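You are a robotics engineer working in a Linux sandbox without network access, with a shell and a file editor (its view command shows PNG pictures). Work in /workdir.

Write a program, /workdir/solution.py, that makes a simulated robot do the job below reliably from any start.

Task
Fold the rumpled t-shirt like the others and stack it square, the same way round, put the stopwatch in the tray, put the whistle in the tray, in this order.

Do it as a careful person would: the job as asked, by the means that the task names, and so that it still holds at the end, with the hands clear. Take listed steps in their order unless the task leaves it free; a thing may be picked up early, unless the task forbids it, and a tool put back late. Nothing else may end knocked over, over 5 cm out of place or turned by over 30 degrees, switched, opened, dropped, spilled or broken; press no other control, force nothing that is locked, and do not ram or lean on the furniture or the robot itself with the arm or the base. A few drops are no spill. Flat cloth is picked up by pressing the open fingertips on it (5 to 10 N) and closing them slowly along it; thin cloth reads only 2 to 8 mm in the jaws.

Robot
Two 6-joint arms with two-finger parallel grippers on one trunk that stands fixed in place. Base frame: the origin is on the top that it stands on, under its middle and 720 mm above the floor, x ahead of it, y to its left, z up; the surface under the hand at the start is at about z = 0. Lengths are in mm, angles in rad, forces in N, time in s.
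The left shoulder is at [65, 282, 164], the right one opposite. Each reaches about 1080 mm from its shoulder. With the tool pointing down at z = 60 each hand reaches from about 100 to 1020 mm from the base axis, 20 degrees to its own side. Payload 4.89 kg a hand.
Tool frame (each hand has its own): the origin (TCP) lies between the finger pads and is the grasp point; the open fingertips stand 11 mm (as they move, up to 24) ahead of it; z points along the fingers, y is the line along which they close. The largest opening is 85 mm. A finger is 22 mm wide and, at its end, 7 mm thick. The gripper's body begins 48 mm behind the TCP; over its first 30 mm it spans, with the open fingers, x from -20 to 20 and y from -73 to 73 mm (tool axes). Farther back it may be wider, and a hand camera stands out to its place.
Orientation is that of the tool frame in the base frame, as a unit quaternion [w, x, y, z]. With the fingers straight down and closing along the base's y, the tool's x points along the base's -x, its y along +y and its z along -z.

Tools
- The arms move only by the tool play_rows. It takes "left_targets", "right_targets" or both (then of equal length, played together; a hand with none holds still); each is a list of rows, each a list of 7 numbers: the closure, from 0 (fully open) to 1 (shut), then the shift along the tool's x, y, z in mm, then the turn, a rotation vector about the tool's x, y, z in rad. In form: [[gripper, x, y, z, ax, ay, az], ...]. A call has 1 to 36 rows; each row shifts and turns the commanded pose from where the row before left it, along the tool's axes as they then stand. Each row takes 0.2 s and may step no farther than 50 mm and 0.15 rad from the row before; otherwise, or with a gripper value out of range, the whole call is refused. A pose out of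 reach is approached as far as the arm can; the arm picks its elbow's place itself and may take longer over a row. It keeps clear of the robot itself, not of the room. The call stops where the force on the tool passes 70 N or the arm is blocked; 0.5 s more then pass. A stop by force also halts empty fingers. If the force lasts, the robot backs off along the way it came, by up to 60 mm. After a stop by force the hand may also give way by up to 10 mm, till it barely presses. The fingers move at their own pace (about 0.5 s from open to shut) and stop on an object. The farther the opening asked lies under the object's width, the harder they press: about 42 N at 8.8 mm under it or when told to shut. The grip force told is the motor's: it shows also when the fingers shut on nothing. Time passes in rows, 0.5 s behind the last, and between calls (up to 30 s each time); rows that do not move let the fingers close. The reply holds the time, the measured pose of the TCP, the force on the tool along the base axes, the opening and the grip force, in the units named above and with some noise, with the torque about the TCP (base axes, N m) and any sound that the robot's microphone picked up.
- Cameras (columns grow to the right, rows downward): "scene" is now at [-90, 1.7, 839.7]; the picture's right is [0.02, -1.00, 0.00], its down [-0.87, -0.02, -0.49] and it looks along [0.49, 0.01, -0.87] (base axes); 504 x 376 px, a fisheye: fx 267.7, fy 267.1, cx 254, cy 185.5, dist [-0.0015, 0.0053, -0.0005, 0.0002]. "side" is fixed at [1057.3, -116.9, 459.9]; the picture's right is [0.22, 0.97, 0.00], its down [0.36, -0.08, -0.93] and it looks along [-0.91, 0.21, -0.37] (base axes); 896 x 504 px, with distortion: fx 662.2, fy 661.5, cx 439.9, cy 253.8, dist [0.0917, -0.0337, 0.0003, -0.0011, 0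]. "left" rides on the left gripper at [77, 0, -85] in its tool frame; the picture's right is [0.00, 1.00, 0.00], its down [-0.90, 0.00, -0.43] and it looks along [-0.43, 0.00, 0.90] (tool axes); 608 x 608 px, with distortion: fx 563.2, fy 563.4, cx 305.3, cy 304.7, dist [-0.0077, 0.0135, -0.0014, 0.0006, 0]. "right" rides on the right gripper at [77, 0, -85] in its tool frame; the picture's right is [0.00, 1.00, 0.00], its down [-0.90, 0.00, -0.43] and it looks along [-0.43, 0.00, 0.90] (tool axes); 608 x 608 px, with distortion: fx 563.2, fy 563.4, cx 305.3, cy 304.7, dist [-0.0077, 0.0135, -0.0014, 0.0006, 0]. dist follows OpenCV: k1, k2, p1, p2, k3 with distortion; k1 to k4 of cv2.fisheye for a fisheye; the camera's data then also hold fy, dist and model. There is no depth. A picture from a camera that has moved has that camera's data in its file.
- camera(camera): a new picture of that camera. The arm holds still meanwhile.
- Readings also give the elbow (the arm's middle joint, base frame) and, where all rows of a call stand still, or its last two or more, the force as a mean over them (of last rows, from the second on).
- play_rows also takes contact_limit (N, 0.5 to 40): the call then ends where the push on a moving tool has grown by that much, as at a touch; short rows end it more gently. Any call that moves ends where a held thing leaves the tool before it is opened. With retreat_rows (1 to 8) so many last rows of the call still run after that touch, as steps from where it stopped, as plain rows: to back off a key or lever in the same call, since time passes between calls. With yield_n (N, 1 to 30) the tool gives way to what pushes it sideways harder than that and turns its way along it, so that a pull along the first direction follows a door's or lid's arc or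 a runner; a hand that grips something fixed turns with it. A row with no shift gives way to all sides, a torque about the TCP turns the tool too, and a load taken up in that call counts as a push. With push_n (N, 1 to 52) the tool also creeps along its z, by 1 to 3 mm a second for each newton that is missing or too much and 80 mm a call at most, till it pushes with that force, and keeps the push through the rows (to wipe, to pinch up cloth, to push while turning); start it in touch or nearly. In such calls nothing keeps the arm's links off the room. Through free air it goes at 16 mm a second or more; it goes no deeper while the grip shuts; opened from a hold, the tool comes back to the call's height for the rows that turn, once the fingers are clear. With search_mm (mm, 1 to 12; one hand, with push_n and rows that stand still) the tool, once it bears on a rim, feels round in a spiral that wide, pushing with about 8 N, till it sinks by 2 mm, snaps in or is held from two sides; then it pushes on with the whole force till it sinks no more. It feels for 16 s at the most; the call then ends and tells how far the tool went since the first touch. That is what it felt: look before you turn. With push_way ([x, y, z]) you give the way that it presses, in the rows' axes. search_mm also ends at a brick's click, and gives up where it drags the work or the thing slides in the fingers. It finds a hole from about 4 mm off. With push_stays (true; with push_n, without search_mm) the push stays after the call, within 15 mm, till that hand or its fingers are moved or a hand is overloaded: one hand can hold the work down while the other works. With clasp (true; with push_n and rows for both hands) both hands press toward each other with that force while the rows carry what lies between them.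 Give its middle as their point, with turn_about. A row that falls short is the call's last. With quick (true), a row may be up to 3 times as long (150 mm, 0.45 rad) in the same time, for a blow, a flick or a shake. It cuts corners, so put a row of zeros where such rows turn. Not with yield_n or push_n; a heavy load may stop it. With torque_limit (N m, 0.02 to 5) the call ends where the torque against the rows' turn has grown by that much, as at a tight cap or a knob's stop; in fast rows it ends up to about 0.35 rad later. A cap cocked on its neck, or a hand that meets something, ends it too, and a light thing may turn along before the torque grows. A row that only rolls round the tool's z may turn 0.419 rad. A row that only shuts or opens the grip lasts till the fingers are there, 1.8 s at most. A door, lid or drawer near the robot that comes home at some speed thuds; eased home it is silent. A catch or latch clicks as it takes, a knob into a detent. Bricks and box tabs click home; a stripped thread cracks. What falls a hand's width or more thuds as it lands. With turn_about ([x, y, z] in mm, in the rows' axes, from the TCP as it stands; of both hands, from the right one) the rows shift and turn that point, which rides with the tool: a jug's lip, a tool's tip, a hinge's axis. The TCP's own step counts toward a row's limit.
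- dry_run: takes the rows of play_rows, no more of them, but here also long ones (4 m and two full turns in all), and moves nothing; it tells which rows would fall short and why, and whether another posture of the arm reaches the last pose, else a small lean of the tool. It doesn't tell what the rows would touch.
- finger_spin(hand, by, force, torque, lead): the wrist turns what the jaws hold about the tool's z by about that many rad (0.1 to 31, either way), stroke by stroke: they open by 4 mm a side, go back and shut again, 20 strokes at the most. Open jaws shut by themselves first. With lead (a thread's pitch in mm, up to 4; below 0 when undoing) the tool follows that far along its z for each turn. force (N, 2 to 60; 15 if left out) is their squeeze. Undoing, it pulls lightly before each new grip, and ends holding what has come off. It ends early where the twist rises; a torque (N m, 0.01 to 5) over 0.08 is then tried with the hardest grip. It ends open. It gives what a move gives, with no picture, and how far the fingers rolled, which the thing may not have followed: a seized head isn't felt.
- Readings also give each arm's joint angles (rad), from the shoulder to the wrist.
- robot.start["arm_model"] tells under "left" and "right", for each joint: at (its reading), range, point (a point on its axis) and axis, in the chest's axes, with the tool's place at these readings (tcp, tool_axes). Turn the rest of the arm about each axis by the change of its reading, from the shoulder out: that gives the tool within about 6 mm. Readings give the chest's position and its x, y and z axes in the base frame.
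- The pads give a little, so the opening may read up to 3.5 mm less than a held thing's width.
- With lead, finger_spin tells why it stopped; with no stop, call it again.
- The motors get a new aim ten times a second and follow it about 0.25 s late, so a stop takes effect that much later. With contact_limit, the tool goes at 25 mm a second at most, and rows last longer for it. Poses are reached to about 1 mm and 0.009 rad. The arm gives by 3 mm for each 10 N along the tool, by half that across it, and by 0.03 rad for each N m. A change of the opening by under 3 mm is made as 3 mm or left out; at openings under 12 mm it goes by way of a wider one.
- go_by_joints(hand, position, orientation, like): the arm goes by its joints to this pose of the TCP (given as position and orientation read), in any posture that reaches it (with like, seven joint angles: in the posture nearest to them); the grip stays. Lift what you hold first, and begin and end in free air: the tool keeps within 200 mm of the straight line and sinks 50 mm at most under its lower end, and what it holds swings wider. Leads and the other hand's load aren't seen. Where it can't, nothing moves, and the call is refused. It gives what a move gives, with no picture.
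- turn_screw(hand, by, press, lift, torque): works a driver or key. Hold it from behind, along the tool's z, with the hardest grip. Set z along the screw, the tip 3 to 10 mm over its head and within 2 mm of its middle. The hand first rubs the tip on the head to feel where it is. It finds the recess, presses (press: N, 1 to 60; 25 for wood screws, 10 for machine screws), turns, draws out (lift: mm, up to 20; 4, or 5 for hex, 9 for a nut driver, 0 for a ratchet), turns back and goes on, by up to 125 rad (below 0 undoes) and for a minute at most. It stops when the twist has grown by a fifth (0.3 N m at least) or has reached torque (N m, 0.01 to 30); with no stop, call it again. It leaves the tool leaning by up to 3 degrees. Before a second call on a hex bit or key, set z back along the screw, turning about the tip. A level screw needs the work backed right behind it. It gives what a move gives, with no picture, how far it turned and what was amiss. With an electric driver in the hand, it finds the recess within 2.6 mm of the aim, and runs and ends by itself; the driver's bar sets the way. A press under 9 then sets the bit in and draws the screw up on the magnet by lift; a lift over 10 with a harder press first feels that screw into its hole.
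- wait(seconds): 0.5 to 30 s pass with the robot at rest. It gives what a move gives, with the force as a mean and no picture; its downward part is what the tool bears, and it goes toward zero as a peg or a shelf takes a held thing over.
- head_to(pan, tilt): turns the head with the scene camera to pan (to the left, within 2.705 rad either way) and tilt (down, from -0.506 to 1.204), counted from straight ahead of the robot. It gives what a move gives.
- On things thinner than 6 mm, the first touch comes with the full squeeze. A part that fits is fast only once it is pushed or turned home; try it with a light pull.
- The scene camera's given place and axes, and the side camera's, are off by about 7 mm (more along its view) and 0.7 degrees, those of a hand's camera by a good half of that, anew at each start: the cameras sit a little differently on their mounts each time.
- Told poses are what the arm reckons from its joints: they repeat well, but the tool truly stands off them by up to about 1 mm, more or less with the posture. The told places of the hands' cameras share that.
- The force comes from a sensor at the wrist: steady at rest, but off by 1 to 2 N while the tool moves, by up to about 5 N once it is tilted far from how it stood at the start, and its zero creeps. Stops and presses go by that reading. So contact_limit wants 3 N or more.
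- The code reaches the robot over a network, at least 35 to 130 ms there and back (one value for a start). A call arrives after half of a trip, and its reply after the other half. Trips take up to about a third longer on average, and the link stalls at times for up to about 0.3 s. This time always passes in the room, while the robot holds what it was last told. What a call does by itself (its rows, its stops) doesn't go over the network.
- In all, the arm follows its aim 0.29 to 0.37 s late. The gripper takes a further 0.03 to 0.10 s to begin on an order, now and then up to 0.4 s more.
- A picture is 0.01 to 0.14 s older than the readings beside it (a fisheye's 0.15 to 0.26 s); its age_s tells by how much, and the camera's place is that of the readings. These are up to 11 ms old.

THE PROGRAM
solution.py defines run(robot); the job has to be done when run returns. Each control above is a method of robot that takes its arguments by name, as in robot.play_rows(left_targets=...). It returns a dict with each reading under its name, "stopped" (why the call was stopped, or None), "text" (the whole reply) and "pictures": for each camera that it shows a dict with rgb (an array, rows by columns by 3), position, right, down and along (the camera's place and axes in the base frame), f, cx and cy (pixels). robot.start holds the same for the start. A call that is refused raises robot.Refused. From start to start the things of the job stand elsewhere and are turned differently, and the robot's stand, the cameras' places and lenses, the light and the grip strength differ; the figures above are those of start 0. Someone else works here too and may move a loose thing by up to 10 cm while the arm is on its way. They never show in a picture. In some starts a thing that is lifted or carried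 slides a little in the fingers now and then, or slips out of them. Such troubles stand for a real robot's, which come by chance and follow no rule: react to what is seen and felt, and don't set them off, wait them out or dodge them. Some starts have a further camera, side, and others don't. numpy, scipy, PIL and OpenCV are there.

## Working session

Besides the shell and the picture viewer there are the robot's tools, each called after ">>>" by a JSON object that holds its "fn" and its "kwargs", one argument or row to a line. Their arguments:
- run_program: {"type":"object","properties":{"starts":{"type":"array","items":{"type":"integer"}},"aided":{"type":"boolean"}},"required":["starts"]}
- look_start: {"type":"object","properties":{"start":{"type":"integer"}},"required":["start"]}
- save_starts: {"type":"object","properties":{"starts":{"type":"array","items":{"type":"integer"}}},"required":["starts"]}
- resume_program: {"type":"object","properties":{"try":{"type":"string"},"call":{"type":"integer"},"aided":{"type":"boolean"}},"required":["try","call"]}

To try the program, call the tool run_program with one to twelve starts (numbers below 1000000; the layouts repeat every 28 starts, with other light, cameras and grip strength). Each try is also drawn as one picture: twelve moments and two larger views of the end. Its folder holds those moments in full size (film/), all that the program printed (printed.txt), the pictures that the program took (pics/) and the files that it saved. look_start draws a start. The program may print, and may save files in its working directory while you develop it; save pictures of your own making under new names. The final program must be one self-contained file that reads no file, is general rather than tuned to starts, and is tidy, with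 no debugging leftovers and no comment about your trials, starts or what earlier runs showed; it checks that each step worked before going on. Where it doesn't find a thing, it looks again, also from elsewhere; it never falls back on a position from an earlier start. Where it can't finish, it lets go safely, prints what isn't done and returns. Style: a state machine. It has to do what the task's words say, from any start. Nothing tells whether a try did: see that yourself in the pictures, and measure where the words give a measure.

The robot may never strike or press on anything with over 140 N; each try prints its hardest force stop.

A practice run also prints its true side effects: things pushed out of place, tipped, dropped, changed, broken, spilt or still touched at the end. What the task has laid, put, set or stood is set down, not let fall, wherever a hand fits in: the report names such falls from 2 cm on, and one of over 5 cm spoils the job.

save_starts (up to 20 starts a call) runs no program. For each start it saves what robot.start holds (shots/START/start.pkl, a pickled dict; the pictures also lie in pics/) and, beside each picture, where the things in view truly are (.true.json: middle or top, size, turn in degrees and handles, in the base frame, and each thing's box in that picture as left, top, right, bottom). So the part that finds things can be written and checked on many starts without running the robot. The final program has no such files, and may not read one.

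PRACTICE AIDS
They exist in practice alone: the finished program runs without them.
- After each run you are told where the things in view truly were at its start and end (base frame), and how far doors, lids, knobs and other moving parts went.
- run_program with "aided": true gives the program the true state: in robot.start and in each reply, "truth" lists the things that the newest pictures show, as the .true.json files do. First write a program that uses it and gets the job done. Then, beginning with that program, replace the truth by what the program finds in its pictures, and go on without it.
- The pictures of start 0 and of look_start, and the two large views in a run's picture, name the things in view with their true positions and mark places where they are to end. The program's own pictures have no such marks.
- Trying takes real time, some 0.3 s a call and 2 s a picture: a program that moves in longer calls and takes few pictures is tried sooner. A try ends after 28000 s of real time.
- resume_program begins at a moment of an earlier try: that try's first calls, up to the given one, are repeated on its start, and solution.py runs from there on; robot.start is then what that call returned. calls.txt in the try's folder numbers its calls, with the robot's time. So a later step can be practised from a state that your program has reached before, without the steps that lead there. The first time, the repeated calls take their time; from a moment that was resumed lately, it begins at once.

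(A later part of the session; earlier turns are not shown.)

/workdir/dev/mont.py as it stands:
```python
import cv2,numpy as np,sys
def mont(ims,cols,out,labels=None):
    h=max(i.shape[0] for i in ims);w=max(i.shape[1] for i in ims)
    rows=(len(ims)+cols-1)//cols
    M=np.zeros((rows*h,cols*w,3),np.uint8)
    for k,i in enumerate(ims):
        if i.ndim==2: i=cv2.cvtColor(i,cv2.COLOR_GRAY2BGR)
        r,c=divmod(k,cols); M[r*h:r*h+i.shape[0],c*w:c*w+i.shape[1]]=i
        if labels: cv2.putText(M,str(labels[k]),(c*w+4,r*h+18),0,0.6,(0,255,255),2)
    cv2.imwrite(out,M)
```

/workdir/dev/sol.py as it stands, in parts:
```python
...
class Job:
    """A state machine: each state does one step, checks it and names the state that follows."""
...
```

```bash
cd /workdir && cat src/p6_job.py src/p9_dev.py dev/build.py dev/items.py
```

```text
# ---------------------------------------------------------------- the job

# For each state: how often it may be entered, and the state that follows a setback in it.
STATES = {
    "survey": (3, "survey"),
    "inspect": (30, "inspect"),
    "hang_out": (7, "inspect"),
    "spread": (16, "inspect"),
    "first_tuck": (7, "inspect"),
    "second_tuck": (6, "inspect"),
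    "stack": (5, "inspect"),
    "check_stack": (6, "check_stack"),
    "unstack": (3, "check_stack"),
    "look_over": (16, "look_over"),
    "pick_up": (12, "look_over"),
    "set_down": (12, "look_over"),
}


class Job:
    """A state machine: each state does one step, checks it and names the state that follows."""

    def __init__(self, robot):
        self.arms = Arms(robot)
        self.senses = Senses(robot, self.arms)
        self.cloth = Cloth(self.arms)
        self.entered = Counter()
        self.undone = ["t-shirt"] + [item.name for item in ITEMS]
        self.pile = self.shirt = self.shirt_area = self.side = self.lane = None
        self.tucks, self.tucked_side, self.spreads, self.setbacks = 0, 0, 0, 0
        self.tray = self.item = self.thing = self.spots = self.move = None
        self.last_seen = {}

    def run(self):
        state = "survey"
        while state != "done" and self.entered[state] < STATES[state][0]:
            self.entered[state] += 1
            STATE[0] = state  #DEV
            note("STATE", state, self.arms.reading["time"])  #DEV
            if self.arms.reading["time"] > LIMIT and "t-shirt" in self.undone and state in ("hang_out", "spread", "unstack"): break  #DEV
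            try:
                state = getattr(self, state)()
            except Setback as setback:
                note("SETBACK", setback)  #DEV
                print(f"Setback in {state}: {setback}")
                self.setbacks += 1
                self.let_go()
                state = STATES[state][1]
        with contextlib.suppress(Setback):
            self.arms.rest(1)
        for name in self.undone:
            print("Not done: the", name, "isn't neatly on its pile" if name == "t-shirt" else "isn't in the tray")

    def let_go(self):
        """Sets down whatever the hands hold, opens them and lifts them clear."""
        arms = self.arms
        shut = [hand for hand in HANDS if arms.aim[hand][2] == 0]
        holding = [hand for hand in shut if arms.opening(hand) > 0.8]
        with contextlib.suppress(Setback):
            if holding and self.item:
                arms.move(arms.shifted(holding, (20 - arms.aim[holding[0]][0][2]) * UP), contact_limit=5.0)
            elif holding:
                middle = np.mean([arms.aim[hand][0] for hand in shut], 0)
                if max(arms.aim[hand][0][2] for hand in holding) > 90:
                    self.tucks = 0
                    shift = at_height(self.lane_point(0.5) - middle[:2], 0)
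                    lowest = min(arms.aim[hand][0][2] for hand in shut)
                    self.shirt_area = rectangle(self.lane_point(0.5), 0, 450, 560)
                    arms.move(arms.shifted(shut, 100 * UP), arms.shifted(shut, shift + 100 * UP),
                              arms.shifted(shut, shift + (70 - lowest) * UP), speed=36)
                    for hand in holding:
                        arms.move(arms.shifted([hand], (65 - arms.aim[hand][0][2]) * UP))
        for hand in HANDS:
            if arms.aim[hand][0][2] < TRAVEL_HEIGHT or hand in shut:
                gap = min(WIDE, arms.opening(hand) + 20)
                with contextlib.suppress(Setback):
                    arms.move(*(arms.shifted([hand], z * UP, gap) for z in (1, 2, 4, 100)))

    # -------- finding the shirt

    def survey(self):
        """Finds the pile and the heap, and picks a free lane of the table beside the pile to work in."""
        self.pile = self.senses.locate("pile", find_pile, 300, 30)
        middle = next(self.senses.sightings(self.loose_cloth, 15, None, 1), None)
        if middle is None:
            raise Setback("the shirt wasn't found")
        self.side = 1 if middle[1] > self.pile.centre[1] else -1
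        top = self.senses.overview()
        things = [self.pile] + [finder(top) for finder in (find_tray, find_stopwatch, find_whistle)]
        points = np.vstack([thing.outline for thing in things if thing and self.side * (thing.centre - middle)[1] < 0])
        border = np.max(self.side * points[points[:, 0] > LANE_START - 65, 1], initial=-270)
        self.lane = self.side * (border + 50 + SHIRT_LENGTH / 2)
        self.shirt_area = rectangle(middle, 0, 320, 320)
        note("  lane", self.lane, "edge", self.senses.table_edge, VAR)  #DEV
        return "inspect"

    def lane_point(self, share, aside=0.0):
        """A point in the lane, from its near end (0) to the table's edge (1), so far away from the pile."""
        return np.array([LANE_START + share * (self.senses.table_edge - 25 - LANE_START), self.lane + self.side * aside])

    def loose_cloth(self, top):
        off_pile = top.distance_to(top.inside(self.pile.outline)) > 14
        blobs = top.blobs(morph(top.blue() & off_pile, cv2.MORPH_OPEN, 5 / top.step), 6000)
        return blobs[0] if blobs else None

    def look_at_shirt(self):
        z = 5 + 2 * self.tucks
        elsewhere = (rectangle(place, 0, 450, 450) for place in self.senses.sightings(self.loose_cloth, z, None, 1))
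        for area in itertools.chain([self.shirt_area], elsewhere):
            top = self.senses.view(area, z)
            blob = self.loose_cloth(top)
            if blob:
                break
        else:
            raise Setback("the shirt wasn't found")
        for _ in range(2):
            hidden = blob.cut_off()
            if len(hidden) * top.step < 25:
                break
            self.senses.view(rectangle((hidden.min(0) + hidden.max(0)) / 2, 0, *(np.ptp(hidden, axis=0) + 200)), z, top)
            blob = self.loose_cloth(top) or blob
        self.shirt_area = rectangle(blob.centre, blob.angle, blob.length + 30, blob.width + 30)
        self.shirt = Shirt(blob)
        draw(self.shirt, self.senses)  #DEV

    def inspect(self):
        """Looks at how far the shirt has come and picks the next step."""
        self.look_at_shirt()
        shirt = self.shirt
        if self.tucks == 2:
            truth(self, "strip")  #DEV
            return "stack" if shirt.is_strip(leeway=3 * (self.entered["second_tuck"] - 1)) else "hang_out"
        if self.tucks == 1 and shirt.can_be_tucked(-self.tucked_side, 0.74):
            return "second_tuck"
        self.tucks = 0
        sides = [side for side in (1, -1) if shirt.can_be_tucked(side, 0.86)]
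        if sides:
            self.tucked_side = max(sides, key=lambda side: shirt.flatness((SLEEVE[0], side * SLEEVE[1])))
            return "first_tuck"
        if self.spreads > 4 or shirt.blob.area < 0.36 * SHIRT_AREA or shirt.match < (0.15 if shirt.logo else 0.25):
            return "hang_out"
        return "spread"

    def clear_of_pile(self, point):
        """The point, or the nearest one on the shirt where the fingers won't land on the pile."""
        points = np.vstack([point, self.shirt.blob.points[::3]])
        clear = points[cKDTree(self.pile.points[::3]).query(points)[0] > 38]
        return clear[np.argmin(norm(clear - point))] if len(clear) else point

    def fold_line(self, side):
        inset = 15 + 5 * (self.setbacks % 3)
        return [self.shirt.end_of_line(side * across, at_hem, inset) for at_hem, across in enumerate(VAR["fold"])]

    # -------- opening it out

    def hang_out(self):
        blob = self.shirt.blob
        middle = blob.points.mean(0)
        hull = blob.outline[cv2.convexHull(blob.outline.astype(np.float32), returnPoints=False)[:, 0]]
        tips = [self.clear_of_pile(blob.tip(point, unit(heading(point - middle)))) for point in hull]
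        return self.open_out(sorted(tips, key=lambda tip: -norm(tip - middle)), middle, 0)

    def unstack(self):
        frame = Placement(self.pile.centre, self.pile.angle)
        return self.open_out(frame.world([(80, 70), (80, -70), (-60, 70), (-60, -70)]), self.pile.centre, PILE_TOP + 6)

    def open_out(self, tips, middle, z):
        """Hangs the shirt by the first tip in reach, takes its lowest corner too, and lays it down between the two."""
        cloth, side = self.cloth, self.side
        self.tucks = self.spreads = 0
        first, index = ("left", 0) if side > 0 else ("right", 1)
        twist = VAR["twist"]
        room = LANE_LIMIT - side * self.lane
        trail = [Station([(*self.lane_point(0.5, min(aside, room)), height)], twist * share) for aside, height, share
                 in ((-215, 680, 1), (-215, 600, 1), (-95, 555, 1), (85, 440, 1), (235, 280, 0.5), (325, 170, 0))]
        for tip in tips:
            across = wrap(heading(tip - middle) + 90, 180)
            stations = [Station([(*tip, z)], across, 0, UPRIGHT), Station([(*middle, 260 + 6 * z)], across * 0.6)]
            way = cloth.plan(stations + trail, {0: (first,)})
            if way.spare > 5:
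                break
        cloth.pinch(way, stations[0], 70)
        cloth.carry(way.poses[1:3], speed=48, sway=2)
        self.senses.peek()  #DEV
        cloth.carry(way.poses[3:])

        tail = self.loose_cloth(self.senses.view(rectangle(self.lane_point(0.5, -120), 0, 240, 300), 8, hands=[OTHER[first]]))
        if tail is None:
            raise Setback("the shirt's end didn't come down on the table")
        truth(self, "tail")  #DEV
        tip = self.clear_of_pile(tail.tip(self.lane_point(0.5, -215), np.array([0, -side]), 300))
        laying = Laying(self.lane_point(0.9, 35), 0, 330, 430)
        stations = [Station([trail[-1].tips[0], (*tip, 0)][::side], 0, 0, UPRIGHT), pair(self.lane_point(0.4, 35), 270, 0, 430),
                    pair(laying.end - (350, 0), 390, 0, 430)]
        way = cloth.plan(stations + laying._replace(span=520).lowering(), {index: way.grips[0]})
        note("  tail tip", tip)  #DEV
        cloth.pinch(way, stations[0], 50, only=OTHER[first])
        cloth.carry(way.poses[1:len(stations)])
        return self.lay(way, cloth.stretch(way, laying, 550))

    def lay(self, way, laying):
        self.senses.peek()  #DEV
        middle = laying.end - unit(laying.ahead) * (laying.depth / 2 - 10)
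        self.shirt_area = rectangle(middle, laying.ahead, laying.depth + 70, max(laying.span, 490) + 70)
        self.cloth.lay(way, laying)
        return "inspect"

    def spread(self):
        """Hangs the shirt by the two corners of its clearest edge and lays it out, chest up."""
        cloth, options = self.cloth, []
        self.spreads += 1
        for doubt, points, toward in sorted(self.shirt.edges(), key=lambda edge: edge[0]):
            points = [self.clear_of_pile(point) for point in points]
            for ahead, share in ((180, 0), (0, 1)):
                if abs(wrap(ahead - toward)) < 115 and all(option[0] > doubt for option in options):
                    laying = Laying(self.lane_point(share), ahead, 410, np.clip(norm(points[0] - points[1]), 200, 420))
                    stations = laying.lifting(points, toward)
                    way = cloth.plan(stations + laying.lowering())
                    options.append((doubt + way.cost + 100 * (way.spare < -5), way, stations, laying))
        _, way, stations, laying = min(options, key=lambda option: option[0])
        note("  spread", stations[0].tips, "from", stations[0].ahead, "ahead", laying.ahead)  #DEV
        cloth.pinch(way, stations[0], 42)
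        cloth.carry(way.poses[1:len(stations)])
        return self.lay(way, cloth.stretch(way, laying, 440))

    # -------- folding it

    def first_tuck(self):
        """Hangs the shirt by one fold line and lays it down with that side and its sleeve underneath."""
        cloth, options = self.cloth, []
        points, toward = self.fold_line(self.tucked_side), self.shirt.placement.angle + 90 * self.tucked_side
        for ahead, share, dislike in ((0, 0.92, 0), (180, 0.1, 10)):
            if abs(wrap(ahead - toward)) < 115:
                laying = Laying(self.lane_point(share), ahead, FOLD + SLEEVE[1] - 10, norm(points[0] - points[1]) + 20, -30)
                stations = laying.lifting(points, toward)
                way = cloth.plan(stations + laying.lowering())
                options.append((way.cost + dislike, way, stations, laying))
        _, way, stations, laying = min(options, key=lambda option: option[0])
        if way.spare < -5:
            return "spread"
        note("  tuck", np.array(points))  #DEV
        cloth.pinch(way, stations[0], 32)
        cloth.carry(way.poses[1:len(stations)])
        self.lay(way, laying)
        self.tucks = 1
        return "inspect"

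    def second_tuck(self):
        """Peels the shirt up by the other fold line till that sleeve hangs, and lays it back on the sleeve."""
        cloth, points = self.cloth, self.fold_line(-self.tucked_side)
        centre, ahead, span = abreast(points, self.shirt.placement.angle - 90 * self.tucked_side)
        course = ((75, 100, 15, 0, 1), (182, 188, 20, 0, 1), (92, 96, 20, -15, 1), (25, 24, 20, -30, 2), (2, 10, 8, -30, 4))
        stations = [pair(centre, 0, ahead, span, 0, UPRIGHT)]
        stations += [pair(centre - back * unit(ahead), z, ahead, span + taut, *tilt) for back, z, taut, *tilt in course]
        way = cloth.plan(and_off(stations))
        note("  tuck", np.array(points))  #DEV
        cloth.pinch(way, stations[0], 32)
        cloth.carry(way.poses[1:3], speed=34, sway=3)
        self.senses.peek()  #DEV
        cloth.carry(way.poses[3:-2], speed=28, sway=2)
        cloth.release(way)
        self.shirt_area = rectangle(centre - FOLD * unit(ahead), ahead, 300, 550)
        self.tucks = 2
        return "inspect"

    def stack(self):
        """Hangs the folded strip by its middle and lays it on the pile, the hem's half underneath."""
        cloth, strip = self.cloth, self.shirt.strip()
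        pile = self.pile = self.senses.locate("pile", find_pile, 300, 30, self.pile.centre)
        centre, span = strip.world((-2, 0)), self.shirt.width_at(0) - 80
        turn, hang = wrap(pile.angle - strip.angle), pile.centre - 115 * unit(pile.angle)
        stations = [pair(centre, 2, strip.angle, span, 0, UPRIGHT)]
        stations += [pair(centre + (hang - centre) * share, z, strip.angle + turn * turned, span + 6, 0, 0.5)
                     for share, turned, z in ((0, 0, 130), (0, 0, 270), (0.5, 0.55, 310), (1, 1, 305))]
        stations += [pair(pile.centre + far * unit(pile.angle), PILE_TOP + z, pile.angle, span + 8, *tilt)
                     for far, z, *tilt in ((-100, 235, 0, 0.5), (10, 115, -15, 1), (90, 30, -40, 2), (112, 16, -40, 4))]
        way = cloth.plan(and_off(stations))
        cloth.pinch(way, stations[0], 50)
        cloth.carry(way.poses[1:5], speed=36, sway=4)
        self.senses.peek()  #DEV
        truth(self, "hang")  #DEV
        cloth.carry(way.poses[5:-2], speed=26, sway=2)
        cloth.release(way)
        return "check_stack"

    def check_stack(self):
        frame = Placement(self.pile.centre, self.pile.angle)
        top = self.senses.view(rectangle(frame.origin, frame.angle, 360, 340), PILE_TOP + 18)
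        truth(self, "end")  #DEV
        self.senses.peek()  #DEV
        if is_neat_stack(top, frame):
            self.undone.remove("t-shirt")
        elif self.entered["unstack"] < 0:
            return "unstack"
        return "look_over"

    # -------- the small things

    def look_over(self):
        """Looks into the tray, and finds the first thing that isn't in it yet."""
        self.tray = self.senses.locate("tray", find_tray, 210, TRAY_RIM, self.tray and self.tray.centre, -self.side)
        frame = Placement(self.tray.centre, self.tray.angle)
        floor = self.tray.top.at_level(TRAY_FLOOR + 14)
        floor.seen &= floor.inside(rectangle(frame.origin, frame.angle, TRAY_LENGTH, TRAY_WIDTH))
        inside = {item: item.finder(floor) for item in ITEMS}
        missing = [item for item in ITEMS if inside[item] is None]
        self.undone = [name for name in self.undone if name == "t-shirt"] + [item.name for item in missing]
        note("  inside", *[frame.pattern(t.centre) for t in inside.values() if t])  #DEV
        if not missing:
            return "done"
        self.item = item = missing[0]
        self.spots = frame.world([(end * (TRAY_LENGTH - item.length - 32) / 2, 0) for end in (1, -1)])
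        for other in filter(None, inside.values()):
            self.spots = [max(self.spots, key=lambda spot: norm(spot - other.centre))]
        self.thing = self.senses.locate(item.name, item.finder, 130, item.height - 3, self.last_seen.get(item), -self.side)
        return "pick_up"

    def pick_up(self):
        """Comes down over the thing, looking again on the way, and grips it across its width."""
        arms, item = self.arms, self.item
        hands, heights = HANDS, [130, 50]
        for _ in range(7):
            self.last_seen[item] = self.thing.centre
            self.move = plan_move(self.thing, self.tray, self.spots, {hand: arms.posture(hand) for hand in hands})
            hand, frame = self.move[:2]
            above = tool_place(at_height(self.thing.centre, GRIP_HEIGHT), frame, item.width) - heights[0] * frame[:, 2]
            arms.send(hand, (above, frame, WIDE), [blend((above, frame, 0), (*self.over_spot(z), 0), share)
                                                    for share, z in ((0.3, 0), (0.6, 40), (1, 0), (1, 120))])
            top = TopView(self.thing.centre - 170, self.thing.centre + 170, 1.0, item.height - 3)
            seen = item.finder(top.add(self.senses.picture(hand)))
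            if seen is None:
                raise Setback(f"the {item.name} is no longer where it was")
            steady = norm(seen.centre - self.thing.centre) < 10 and abs(wrap(seen.angle - self.thing.angle, 180)) < 12
            note("  seen", seen.centre, seen.angle, seen.length, seen.width, self.move.hand, self.move.turn, self.move.cost)  #DEV
            if steady and len(heights) == 1:
                break
            self.thing, hands, heights = seen, [hand] if steady else HANDS, heights[1:] if steady else [130, 50]
        else:
            raise Setback(f"the {item.name} doesn't keep still")
        place, gap = tool_place(at_height(seen.centre, GRIP_HEIGHT), frame, item.width), item.width + 26
        arms.move({hand: (place - 36 * frame[:, 2], frame, gap)}, {hand: (place - 28 * frame[:, 2], frame, gap)})
        if arms.move({hand: (place, frame, gap)}, contact_limit=6.0) and norm(arms.aim[hand][0] - place) > 5:
            raise Setback(f"the fingers met something above the {item.name}")
        arms.move(arms.shifted([hand], gap=item.width + 8), arms.shifted([hand], gap=0))
        self.check_grip()
        return "set_down"

    def check_grip(self):
        if abs(self.arms.opening(self.move.hand) + 1 - self.item.width) > 8:
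            raise Setback(f"the {self.item.name} isn't well in the hand")

    def over_spot(self, height):
        frame = Rotation.from_euler("z", self.move.turn, degrees=True).as_matrix() @ self.move.frame
        return tool_place(at_height(self.move.spot, GRIP_HEIGHT + height), frame, self.item.width), frame

    def set_down(self):
        """Carries the thing low to the tray, lowers it till it bears on the floor, and lets go."""
        arms, hand = self.arms, self.move.hand
        line = np.linspace(self.thing.centre, self.move.spot, 12)
        height = PILE_TOP + 65 if cKDTree(self.pile.outline).query(line)[0].min() < 55 else TRAY_RIM + 14
        arms.move(arms.shifted([hand], 8 * UP), arms.shifted([hand], height * UP), {hand: self.over_spot(height)}, speed=30)
        self.check_grip()
        top = TopView(self.tray.centre - 170, self.tray.centre + 170, 1.0, TRAY_RIM).add(self.senses.picture(hand))
        note("  tray mismatch", tray_mismatch(top, self.tray))  #DEV
        if tray_mismatch(top, self.tray) > 0.12:
            self.follow_tray()
        touched = arms.move({hand: self.over_spot(TRAY_FLOOR - 3)}, contact_limit=4.0)
        note("  touched", touched, arms.aim[hand][0][2] - self.over_spot(0)[0][2])  #DEV
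        gap = arms.opening(hand) + 14
        arms.move(arms.shifted([hand], 0.8 * UP * touched), arms.shifted([hand], 0.8 * UP * touched, gap),
                  *(arms.shifted([hand], z * UP, gap) for z in (4, 20, 110)))
        self.last_seen[self.item] = self.move.spot
        return "look_over"

    def follow_tray(self):
        """Finds a tray that has been moved, with the free hand's camera, and takes the held thing over it again."""
        arms, hand = self.arms, self.move.hand
        spot = Placement(self.tray.centre, self.tray.angle).pattern(self.move.spot)
        top = TopView(self.tray.centre - 260, self.tray.centre + 260, 2.0, TRAY_RIM)
        place, frame = self.over_spot(230)
        for along in (40, -90):
            arms.move({hand: (place + at_height(along * frame[:, 0], 0), frame)}, speed=30)
            top.add(self.senses.picture(hand))
        tray = find_tray(top)
        if tray is None:
            raise Setback("the tray is no longer where it was")
        turn = wrap(tray.angle - self.tray.angle, 180)
        self.move = self.move._replace(turn=self.move.turn + turn, spot=Placement(tray.centre, self.tray.angle + turn).world(spot))
        self.tray = tray
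        arms.move({hand: self.over_spot(TRAY_RIM + 14)}, speed=30)
        self.check_grip()


def run(robot):
    Job(robot).run()
#DEV
#DEV
STATE = [""]  #DEV
FORCE_SIDE = False  #DEV
def draw(shirt, senses):  #DEV
    top = shirt.blob.top  #DEV
    im = np.ascontiguousarray(np.clip(top.rgb[..., ::-1] * 1.25, 0, 255).astype(np.uint8))  #DEV
    cv2.polylines(im, [top.cells(shirt.placement.world(PATTERN))], True, (0, 255, 0) if shirt.logo else (0, 0, 255))  #DEV
    c = top.cells(shirt.blob.centre)  #DEV
    im = cv2.getRectSubPix(im, (280, 320), (float(c[0]), float(c[1])))  #DEV
    cv2.imwrite(f"d{senses.count:03d}_{STATE[0]}.png", im.transpose(1, 0, 2)[::-1, ::-1])  #DEV
    t = [t for t in senses.truth or [] if "rumpled" in t["name"]]  #DEV
    note("  SHIRT area", int(shirt.blob.area), "box", shirt.blob.centre, shirt.blob.length, shirt.blob.width, "match", shirt.match, "logo", bool(shirt.logo), shirt.placement.origin, shirt.placement.angle, *[(x["neck"], x["top_z"], x["lies_open"]) for x in t])  #DEV
import os, random  #DEV
VAR = {k: random.SystemRandom().choice(v) for k, v in dict(twist=(0, -70, 70), fold=((98, 98), (102, 90), (95, 95)), top=(0, 0, 1)).items()}  #DEV
def truth(job, tag):  #DEV
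    for t in job.senses.truth or []:  #DEV
        if "rumpled" in t["name"]:  #DEV
            K = np.array(t["own_corners"]); note("  T", tag, "hem apart", float(norm(K[0] - K[1])), K.astype(int).tolist(), t["neck"], t["top_z"], t["corners"])  #DEV
LIMIT = 290  #DEV
import sys,glob,re
# build.py [final] [extra.py]
final='final' in sys.argv
s=''.join(open(f).read() for f in sorted(glob.glob('/workdir/src/p*.py')))
open('/workdir/dev/sol.py','w').write(s)
if final:
    s=''.join(l for l in s.splitlines(True) if '#DEV' not in l)
for a in sys.argv[1:]:
    if a.endswith('.py'): s+='\n'+open(a).read()
open('/workdir/solution.py','w').write(s.rstrip()+'\n')
compile(s,'s','exec'); print(len(s.splitlines()),'lines')
def run(robot):
    job=Job(robot); job.inspect=lambda:"look_over"; job.undone.remove("t-shirt"); job.run()
```

```bash
cd /workdir && cat > dev/shirt.py <<'E'
def run(robot):
    job=Job(robot); job.look_over=lambda:"done"; job.run()
E
python3 dev/build.py dev/shirt.py; cat dev/v.py dev/sub.py dev/off.py dev/lay.py; python3 dev/fake.py 0 2>&1 | tail -3
```

```text
1512 lines
"""v.py RUNPREFIX PATTERN [H] [starts]: montage of dev pictures, one row a start (wrapped)"""
import sys,glob,os,pickle,cv2,numpy as np
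sys.path.insert(0,'/workdir/dev')
from mont import mont
run,pat=sys.argv[1:3]; H=int(sys.argv[3]) if len(sys.argv)>3 else 300
only=sys.argv[4].split(',') if len(sys.argv)>4 else None
ims=[]
for d in sorted(glob.glob(f'/workdir/runs/{run}*'),key=lambda x:(x[:17],int(x.split('start')[1]))):
    st=d.split('start')[1]
    if only and st not in only: continue
    fs=sorted({f for p in pat.split(',') for f in glob.glob(d+'/'+p)},key=lambda f:os.path.basename(f)[1:])
    for f in fs:
        if f.endswith('pkl'):
            im=pickle.load(open(f,'rb'))['vars']['rgb'][...,::-1]
            if im.shape[1]>800: im=im[:,int(os.environ.get('X0',0)):int(os.environ.get('X1',700))]
            im=np.clip(im*(125/max(60,im.mean()*1.15)),0,255).astype(np.uint8)
        else: im=cv2.imread(f)
        im=np.ascontiguousarray(cv2.resize(im,(int(im.shape[1]*H/im.shape[0]),H),interpolation=cv2.INTER_AREA))
        cv2.putText(im,st+' '+os.path.basename(f)[1:-4][:14],(3,13),0,0.45,(0,255,255),1); ims.append(im)
rows=[[]]
for im in ims:
    if sum(i.shape[1] for i in rows[-1])+im.shape[1]>int(os.environ.get('W',1800)): rows.append([])
    rows[-1].append(im)
mont([np.hstack(x) for x in rows],1,'/workdir/v/a.png'); print(len(ims))
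def sub(p,a,b):
    import glob
    p=glob.glob(f'/workdir/src/{p}*')[0]
    s=open(p).read(); assert s.count(a)>=1,(p,a); open(p,'w').write(s.replace(a,b))
import sys,glob; sys.path.insert(0,'/workdir/dev')
from sol import *
from mont import mont
def pic(run,n):
    f=glob.glob(f'/workdir/runs/{run}/p{n:03d}*')[0]; d=pickle.load(open(f,'rb'))
    p=Picture.__new__(Picture); vars(p).update(d['vars']); p.truth={t['name'][:4]:t for t in (d['truth'] or [])[::-1]}; return p
def img(top): return np.ascontiguousarray(np.clip(top.rgb[...,::-1]*1.3,0,255).astype(np.uint8))
def up(im): return np.ascontiguousarray(im.transpose(1,0,2)[::-1,::-1])
import json,glob
def layout(s):
    T={}
    for f in glob.glob(f'/workdir/shots/{s}/pics/*.true.json'):
        for t in json.load(open(f))['things']:
            n=t['name']
            if n=='folded team t-shirt' and t['centre'][2]<20: continue
            T[n[:4]]=t; t.setdefault('centre',t.get('top'))
    return T
```

>>> {"fn": "run_program", "kwargs": {
  "starts": [0,3,7,9,12,23],
  "aided": true
}}

```text
start 0: the program ran to its end; ended at 190 s after 72 calls; force stops 0; side effects: none; picture: runs/017_start0/film.png
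truly, at the start (base frame, mm): rumpled team t-shirt middle [376.0, -319.0, 26.0], its own corners (two of the hem, then the upper outer ends) [[434.0, -306.0, 6.0], [400.0, -348.0, 2.0], [372.0, -285.0, 1.0], [353.0, -464.0, 7.0]], the middle of its top edge [330.0, -350.0, 2.0], 21% lying open; stopwatch middle [206.0, 53.0, 10.0], turned 140.0 degrees; match tray top [214.0, 258.0, 4.0], turned -89.0 degrees; whistle middle [421.0, 385.0, 9.0], turned -13.0 degrees; folded team t-shirt middle [493.0, 163.0, 31.0], turned 107.0 degrees; folded team t-shirt middle [484.0, 150.0, 10.0], turned 104.0 degrees; tray middle [214.0, 258.0, 15.0], turned -89.0 degrees
truly, at the end (base frame, mm): rumpled team t-shirt middle [511.0, 166.0, 56.0], its own corners (two of the hem, then the upper outer ends) [[469.0, 31.0, 9.0], [393.0, 170.0, 48.0], [480.0, 152.0, 55.0], [438.0, 145.0, 55.0]], the middle of its top edge [393.0, 155.0, 50.0], 29% lying open; stopwatch middle [206.0, 53.0, 10.0], turned 140.0 degrees; match tray top [214.0, 258.0, 4.0], turned -89.0 degrees; whistle middle [421.0, 385.0, 9.0], turned -13.0 degrees; folded team t-shirt middle [493.0, 163.0, 31.0], turned 107.0 degrees; folded team t-shirt middle [484.0, 150.0, 10.0], turned 104.0 degrees; tray middle [214.0, 258.0, 15.0], turned -89.0 degrees
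Not done: the t-shirt isn't neatly on its pile
Not done: the stopwatch isn't in the tray
Not done: the whistle isn't in the tray

start 3: the program ran to its end; ended at 212 s after 94 calls; force stops 0; side effects: none; picture: runs/017_start3/film.png
truly, at the start (base frame, mm): rumpled team t-shirt middle [352.0, -155.0, 26.0], its own corners (two of the hem, then the upper outer ends) [[405.0, -128.0, 6.0], [382.0, -177.0, 2.0], [339.0, -123.0, 1.0], [365.0, -301.0, 7.0]], the middle of its top edge [315.0, -197.0, 2.0], 21% lying open; stopwatch middle [95.0, 99.0, 10.0], turned 172.0 degrees; match tray top [246.0, 340.0, 4.0], turned 88.0 degrees; whistle middle [397.0, 486.0, 9.0], turned -125.0 degrees; folded team t-shirt middle [526.0, 261.0, 31.0], turned 93.0 degrees; folded team t-shirt middle [517.0, 256.0, 10.0], turned 90.0 degrees
truly, at the end (base frame, mm): rumpled team t-shirt middle [551.0, 273.0, 58.0], its own corners (two of the hem, then the upper outer ends) [[459.0, 218.0, 50.0], [463.0, 333.0, 43.0], [493.0, 289.0, 55.0], [509.0, 269.0, 51.0]], the middle of its top edge [422.0, 263.0, 43.0], 29% lying open; stopwatch middle [95.0, 99.0, 10.0], turned 172.0 degrees; match tray top [246.0, 340.0, 4.0], turned 88.0 degrees; whistle middle [397.0, 486.0, 9.0], turned -125.0 degrees; folded team t-shirt middle [526.0, 261.0, 31.0], turned 93.0 degrees; folded team t-shirt middle [517.0, 256.0, 10.0], turned 90.0 degrees; tray middle [246.0, 340.0, 15.0], turned 88.0 degrees
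Not done: the t-shirt isn't neatly on its pile
Not done: the stopwatch isn't in the tray
Not done: the whistle isn't in the tray

start 7: the program ran to its end; ended at 307 s after 124 calls; force stops 0; side effects: none; picture: runs/017_start7/film.png
truly, at the start (base frame, mm): rumpled team t-shirt middle [389.0, 18.0, 26.0], its own corners (two of the hem, then the upper outer ends) [[432.0, 59.0, 6.0], [424.0, 6.0, 2.0], [368.0, 46.0, 1.0], [442.0, -118.0, 7.0]], the middle of its top edge [365.0, -32.0, 2.0], 21% lying open; stopwatch middle [235.0, 397.0, 10.0], turned -121.0 degrees; match tray top [226.0, 622.0, 4.0], turned 19.0 degrees; whistle middle [480.0, 640.0, 9.0], turned 28.0 degrees; tray middle [226.0, 622.0, 15.0], turned 19.0 degrees
truly, at the end (base frame, mm): rumpled team t-shirt middle [472.0, -183.0, 23.0], its own corners (two of the hem, then the upper outer ends) [[514.0, -65.0, 2.0], [471.0, -211.0, 26.0], [347.0, -225.0, 1.0], [493.0, -177.0, 1.0]], the middle of its top edge [453.0, -207.0, 11.0], 22% lying open; stopwatch middle [235.0, 397.0, 10.0], turned -121.0 degrees; match tray top [226.0, 622.0, 4.0], turned 19.0 degrees; whistle middle [480.0, 640.0, 9.0], turned 28.0 degrees; folded team t-shirt middle [495.0, 384.0, 31.0], turned 67.0 degrees; folded team t-shirt middle [485.0, 380.0, 10.0], turned 64.0 degrees
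Setback in spread: stopped in row 1 (right hand): the held thing left the tool; the commanded pose is now the measured one
Setback in hang_out: the shirt's end didn't come down on the table
Setback in hang_out: the shirt's end didn't come down on the table
Setback in hang_out: the shirt's end didn't come down on the table
Setback in hang_out: the shirt's end didn't come down on the table
Not done: the t-shirt isn't neatly on its pile
Not done: the stopwatch isn't in the tray
Not done: the whistle isn't in the tray

start 9: the program ran to its end; ended at 181 s after 84 calls; force stops 0; side effects: none; picture: runs/017_start9/film.png
truly, at the start (base frame, mm): rumpled team t-shirt middle [301.0, -282.0, 26.0], its own corners (two of the hem, then the upper outer ends) [[353.0, -252.0, 6.0], [333.0, -302.0, 2.0], [288.0, -250.0, 1.0], [321.0, -426.0, 7.0]], the middle of its top edge [266.0, -325.0, 2.0], 21% lying open; stopwatch middle [194.0, 0.0, 10.0], turned 68.0 degrees; match tray top [202.0, 258.0, 4.0], turned -33.0 degrees; whistle middle [346.0, 315.0, 9.0], turned -71.0 degrees; folded team t-shirt middle [495.0, 110.0, 31.0], turned 77.0 degrees; folded team t-shirt middle [485.0, 112.0, 10.0], turned 74.0 degrees; tray middle [202.0, 258.0, 15.0], turned -33.0 degrees
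truly, at the end (base frame, mm): rumpled team t-shirt middle [526.0, 116.0, 57.0], its own corners (two of the hem, then the upper outer ends) [[448.0, 100.0, 46.0], [427.0, 174.0, 47.0], [483.0, 112.0, 64.0], [461.0, 127.0, 66.0]], the middle of its top edge [402.0, 158.0, 43.0], 29% lying open; stopwatch middle [194.0, 0.0, 10.0], turned 68.0 degrees; match tray top [202.0, 258.0, 4.0], turned -33.0 degrees; whistle middle [346.0, 315.0, 9.0], turned -71.0 degrees; folded team t-shirt middle [495.0, 110.0, 31.0], turned 77.0 degrees; folded team t-shirt middle [485.0, 112.0, 10.0], turned 74.0 degrees; tray middle [202.0, 258.0, 15.0], turned -33.0 degrees
Not done: the stopwatch isn't in the tray
Not done: the whistle isn't in the tray

start 12: the program ran to its end; ended at 172 s after 77 calls; force stops 0; side effects: none; picture: runs/017_start12/film.png
truly, at the start (base frame, mm): rumpled team t-shirt middle [354.0, -302.0, 26.0], its own corners (two of the hem, then the upper outer ends) [[409.0, -279.0, 6.0], [383.0, -326.0, 2.0], [345.0, -269.0, 1.0], [355.0, -448.0, 7.0]], the middle of its top edge [314.0, -340.0, 2.0], 20% lying open; stopwatch middle [235.0, -83.0, 10.0], turned 60.0 degrees; match tray top [235.0, 335.0, 4.0], turned 76.0 degrees; whistle middle [399.0, 381.0, 9.0], turned 39.0 degrees; folded team t-shirt middle [504.0, 125.0, 31.0], turned 98.0 degrees; folded team t-shirt middle [492.0, 114.0, 10.0], turned 96.0 degrees; tray middle [235.0, 335.0, 15.0], turned 76.0 degrees
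truly, at the end (base frame, mm): rumpled team t-shirt middle [524.0, 132.0, 59.0], its own corners (two of the hem, then the upper outer ends) [[442.0, 28.0, 51.0], [422.0, 211.0, 43.0], [466.0, 113.0, 48.0], [460.0, 91.0, 48.0]], the middle of its top edge [405.0, 121.0, 43.0], 28% lying open; stopwatch middle [235.0, -83.0, 10.0], turned 60.0 degrees; match tray top [235.0, 335.0, 4.0], turned 76.0 degrees; whistle middle [399.0, 381.0, 9.0], turned 39.0 degrees; folded team t-shirt middle [504.0, 125.0, 31.0], turned 98.0 degrees; folded team t-shirt middle [492.0, 114.0, 10.0], turned 96.0 degrees; tray middle [235.0, 335.0, 15.0], turned 76.0 degrees
Not done: the t-shirt isn't neatly on its pile
Not done: the stopwatch isn't in the tray
Not done: the whistle isn't in the tray

start 23: the program ran to its end; ended at 188 s after 78 calls; force stops 0; side effects: none; picture: runs/017_start23/film.png
truly, at the start (base frame, mm): rumpled team t-shirt middle [384.0, -223.0, 26.0], its own corners (two of the hem, then the upper outer ends) [[444.0, -215.0, 6.0], [406.0, -254.0, 2.0], [384.0, -188.0, 1.0], [348.0, -365.0, 7.0]], the middle of its top edge [336.0, -250.0, 2.0], 20% lying open; stopwatch middle [239.0, 52.0, 10.0], turned -110.0 degrees; match tray top [214.0, 295.0, 4.0], turned -121.0 degrees; whistle middle [417.0, 308.0, 9.0], turned 25.0 degrees; folded team t-shirt middle [497.0, 53.0, 31.0], turned 109.0 degrees; folded team t-shirt middle [488.0, 41.0, 10.0], turned 107.0 degrees
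truly, at the end (base frame, mm): rumpled team t-shirt middle [519.0, 61.0, 57.0], its own corners (two of the hem, then the upper outer ends) [[441.0, -64.0, 52.0], [418.0, 80.0, 49.0], [476.0, 36.0, 52.0], [469.0, 49.0, 48.0]], the middle of its top edge [398.0, 34.0, 43.0], 29% lying open; stopwatch middle [239.0, 52.0, 10.0], turned -110.0 degrees; match tray top [214.0, 295.0, 4.0], turned -121.0 degrees; whistle middle [417.0, 308.0, 9.0], turned 25.0 degrees; folded team t-shirt middle [497.0, 53.0, 31.0], turned 109.0 degrees; folded team t-shirt middle [488.0, 41.0, 10.0], turned 107.0 degrees; tray middle [214.0, 295.0, 15.0], turned -121.0 degrees
Not done: the stopwatch isn't in the tray
Not done: the whistle isn't in the tray
```

```bash
cd /workdir && for s in 0 3 7 9 12 23; do echo "== $s"; grep -E "STATE|lane|SETBACK|strip|STACK|T end" runs/017_start$s/log.txt | sed 's/STATE //' | cut -c1-260 | awk '/^[a-z_]+ [0-9.]+$/{printf "%s@%d ",$1,$2; next}{print}'; echo; done; python3 dev/v.py 017 'd*' 250
```

```text
== 0
survey@0   lane -260.0 edge 684.0 {'twist': 70, 'fold': (95, 95), 'top': 1}
inspect@2 hang_out@5 inspect@65 spread@69 inspect@95 first_tuck@99 inspect@126 second_tuck@130 inspect@152   T strip hem apart 99.05 [[466, -490, 2], [565, -493, 2], [479, -125, 1], [584, -117, 5]] [540.0, -21.0, 2.0] 26.0 [[636.0, -491.0, 7.0], [632.0, -24.0, 9.0], [451.0, -21.0, 11.0], [433.0, -487.0, 21.0]]
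  strip [195.42, 194.31, 197.26, 204.97, 207.21] aside 7.25 length 492.0 fill 0.93 creases 0.0
stack@155 check_stack@184   T end hem apart 163.15 [[469, 31, 9], [393, 170, 48], [480, 152, 55], [438, 145, 55]] [393.0, 155.0, 50.0] 84.0 [[635.0, 105.0, 57.0], [588.0, 291.0, 68.0], [373.0, 242.0, 55.0], [440.0, 34.0, 61.0]]
  STACK [-117.07, -131.64] [131.91, 116.78] logo [18.73, 15.08] -2.36 fill 0.86 creases 0.02
look_over@187 
== 3
survey@0   lane -136.0 edge 705.0 {'twist': 0, 'fold': (98, 98), 'top': 0}
inspect@5 hang_out@8 inspect@55 spread@58 inspect@89 spread@92 inspect@121 first_tuck@125 inspect@151 second_tuck@155 inspect@177   T strip hem apart 78.06 [[499, -353, 2], [577, -350, 2], [525, 7, 1], [569, 12, 5]] [557.0, 118.0, 2.0] 32.0 [[657.0, 101.0, 15.0], [459.0, 103.0, 16.0], [437.0, -360.0, 11.0], [642.0, -369.0, 2.0]]
  strip [202.74, 207.08, 213.8, 211.84, 211.13] aside -1.71 length 500.24 fill 0.93 creases 0.0
stack@180 check_stack@207   T end hem apart 115.28 [[459, 218, 50], [463, 333, 43], [493, 289, 55], [509, 269, 51]] [422.0, 263.0, 43.0] 88.0 [[656.0, 166.0, 57.0], [645.0, 374.0, 61.0], [450.0, 389.0, 41.0], [447.0, 164.0, 54.0]]
  STACK [-112.96, -111.08] [137.62, 137.35] logo [37.28, 5.78] -1.86 fill 0.86 creases 0.03
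look_over@209 
== 7
survey@0   lane -27.3 edge 696.0 {'twist': -70, 'fold': (102, 90), 'top': 0}
inspect@6 hang_out@8 inspect@66 spread@70 inspect@99 spread@103 inspect@132 spread@137 SETBACK stopped in row 1 (right hand): the held thing left the tool; the commanded pose is now the measured one
inspect@170 hang_out@173 SETBACK the shirt's end didn't come down on the table
inspect@200 hang_out@203 SETBACK the shirt's end didn't come down on the table
inspect@230 hang_out@232 SETBACK the shirt's end didn't come down on the table
inspect@268 hang_out@270 SETBACK the shirt's end didn't come down on the table
inspect@301 hang_out@304 
== 9
survey@0   lane -296.0 edge 705.0 {'twist': 0, 'fold': (102, 90), 'top': 1}
inspect@3 hang_out@8 inspect@57 spread@60 inspect@87 first_tuck@94 inspect@120 second_tuck@123 inspect@147   T strip hem apart 42.11 [[527, -497, 2], [569, -500, 2], [522, -159, 1], [554, -135, 5]] [545.0, -35.0, 2.0] 35.0 [[644.0, -520.0, 7.0], [646.0, -50.0, 12.0], [455.0, -52.0, 11.0], [451.0, -510.0, 5.0]]
  strip [209.96, 206.29, 204.88, 205.09, 200.26] aside 0.65 length 500.39 fill 0.9 creases 0.0
stack@149 check_stack@176   T end hem apart 76.93 [[448, 100, 46], [427, 174, 47], [483, 112, 64], [461, 127, 66]] [402.0, 158.0, 43.0] 87.0 [[649.0, 188.0, 57.0], [456.0, 249.0, 56.0], [408.0, 37.0, 47.0], [606.0, -7.0, 58.0]]
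  STACK [-114.08, -114.18] [136.71, 121.35] logo [39.78, 8.78] -4.67 fill 0.89 creases 0.05
look_over@179 
== 12
survey@0   lane -395.0 edge 699.0 {'twist': 70, 'fold': (95, 95), 'top': 0}
inspect@3 hang_out@6 inspect@60 spread@63 inspect@91 first_tuck@95 inspect@121 second_tuck@124 inspect@140   T strip hem apart 58.73 [[577, -164, 2], [519, -162, 11], [610, -538, 16], [520, -546, 1]] [556.0, -633.0, 2.0] 25.0 [[643.0, -629.0, 18.0], [642.0, -157.0, 3.0], [452.0, -157.0, 12.0], [453.0, -625.0, 10.0]]
  strip [197.84, 196.97, 199.84, 197.35, 195.99] aside 6.04 length 492.51 fill 0.95 creases 0.0
stack@143 check_stack@167   T end hem apart 184.26 [[442, 28, 51], [422, 211, 43], [466, 113, 48], [460, 91, 48]] [405.0, 121.0, 43.0] 93.0 [[634.0, 47.0, 69.0], [620.0, 237.0, 73.0], [407.0, 234.0, 47.0], [438.0, 12.0, 64.0]]
  STACK [-113.69, -125.11] [139.22, 136.75] logo [27.75, 12.03] -1.95 fill 0.82 creases 0.0
look_over@170 
== 23
survey@0   lane -366.56 edge 672.0 {'twist': 70, 'fold': (98, 98), 'top': 0}
inspect@4 hang_out@7 inspect@60 spread@63 inspect@93 first_tuck@97 inspect@122 second_tuck@125 inspect@147   T strip hem apart 81.18 [[573, -136, 2], [492, -138, 7], [577, -506, 9], [478, -497, 1]] [526.0, -607.0, 2.0] 21.0 [[623.0, -600.0, 9.0], [626.0, -133.0, 2.0], [427.0, -134.0, 14.0], [426.0, -598.0, 10.0]]
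  strip [200.87, 199.91, 202.1, 204.02, 202.2] aside 5.02 length 490.18 fill 0.95 creases 0.0
stack@150 check_stack@180   T end hem apart 145.86 [[441, -64, 52], [418, 80, 49], [476, 36, 52], [469, 49, 48]] [398.0, 34.0, 43.0] 88.0 [[639.0, 1.0, 74.0], [589.0, 186.0, 76.0], [381.0, 134.0, 58.0], [457.0, -81.0, 66.0]]
  STACK [-117.16, -121.71] [135.54, 121.15] logo [25.75, 9.76] -0.7 fill 0.87 creases 0.0
look_over@184 
35
```

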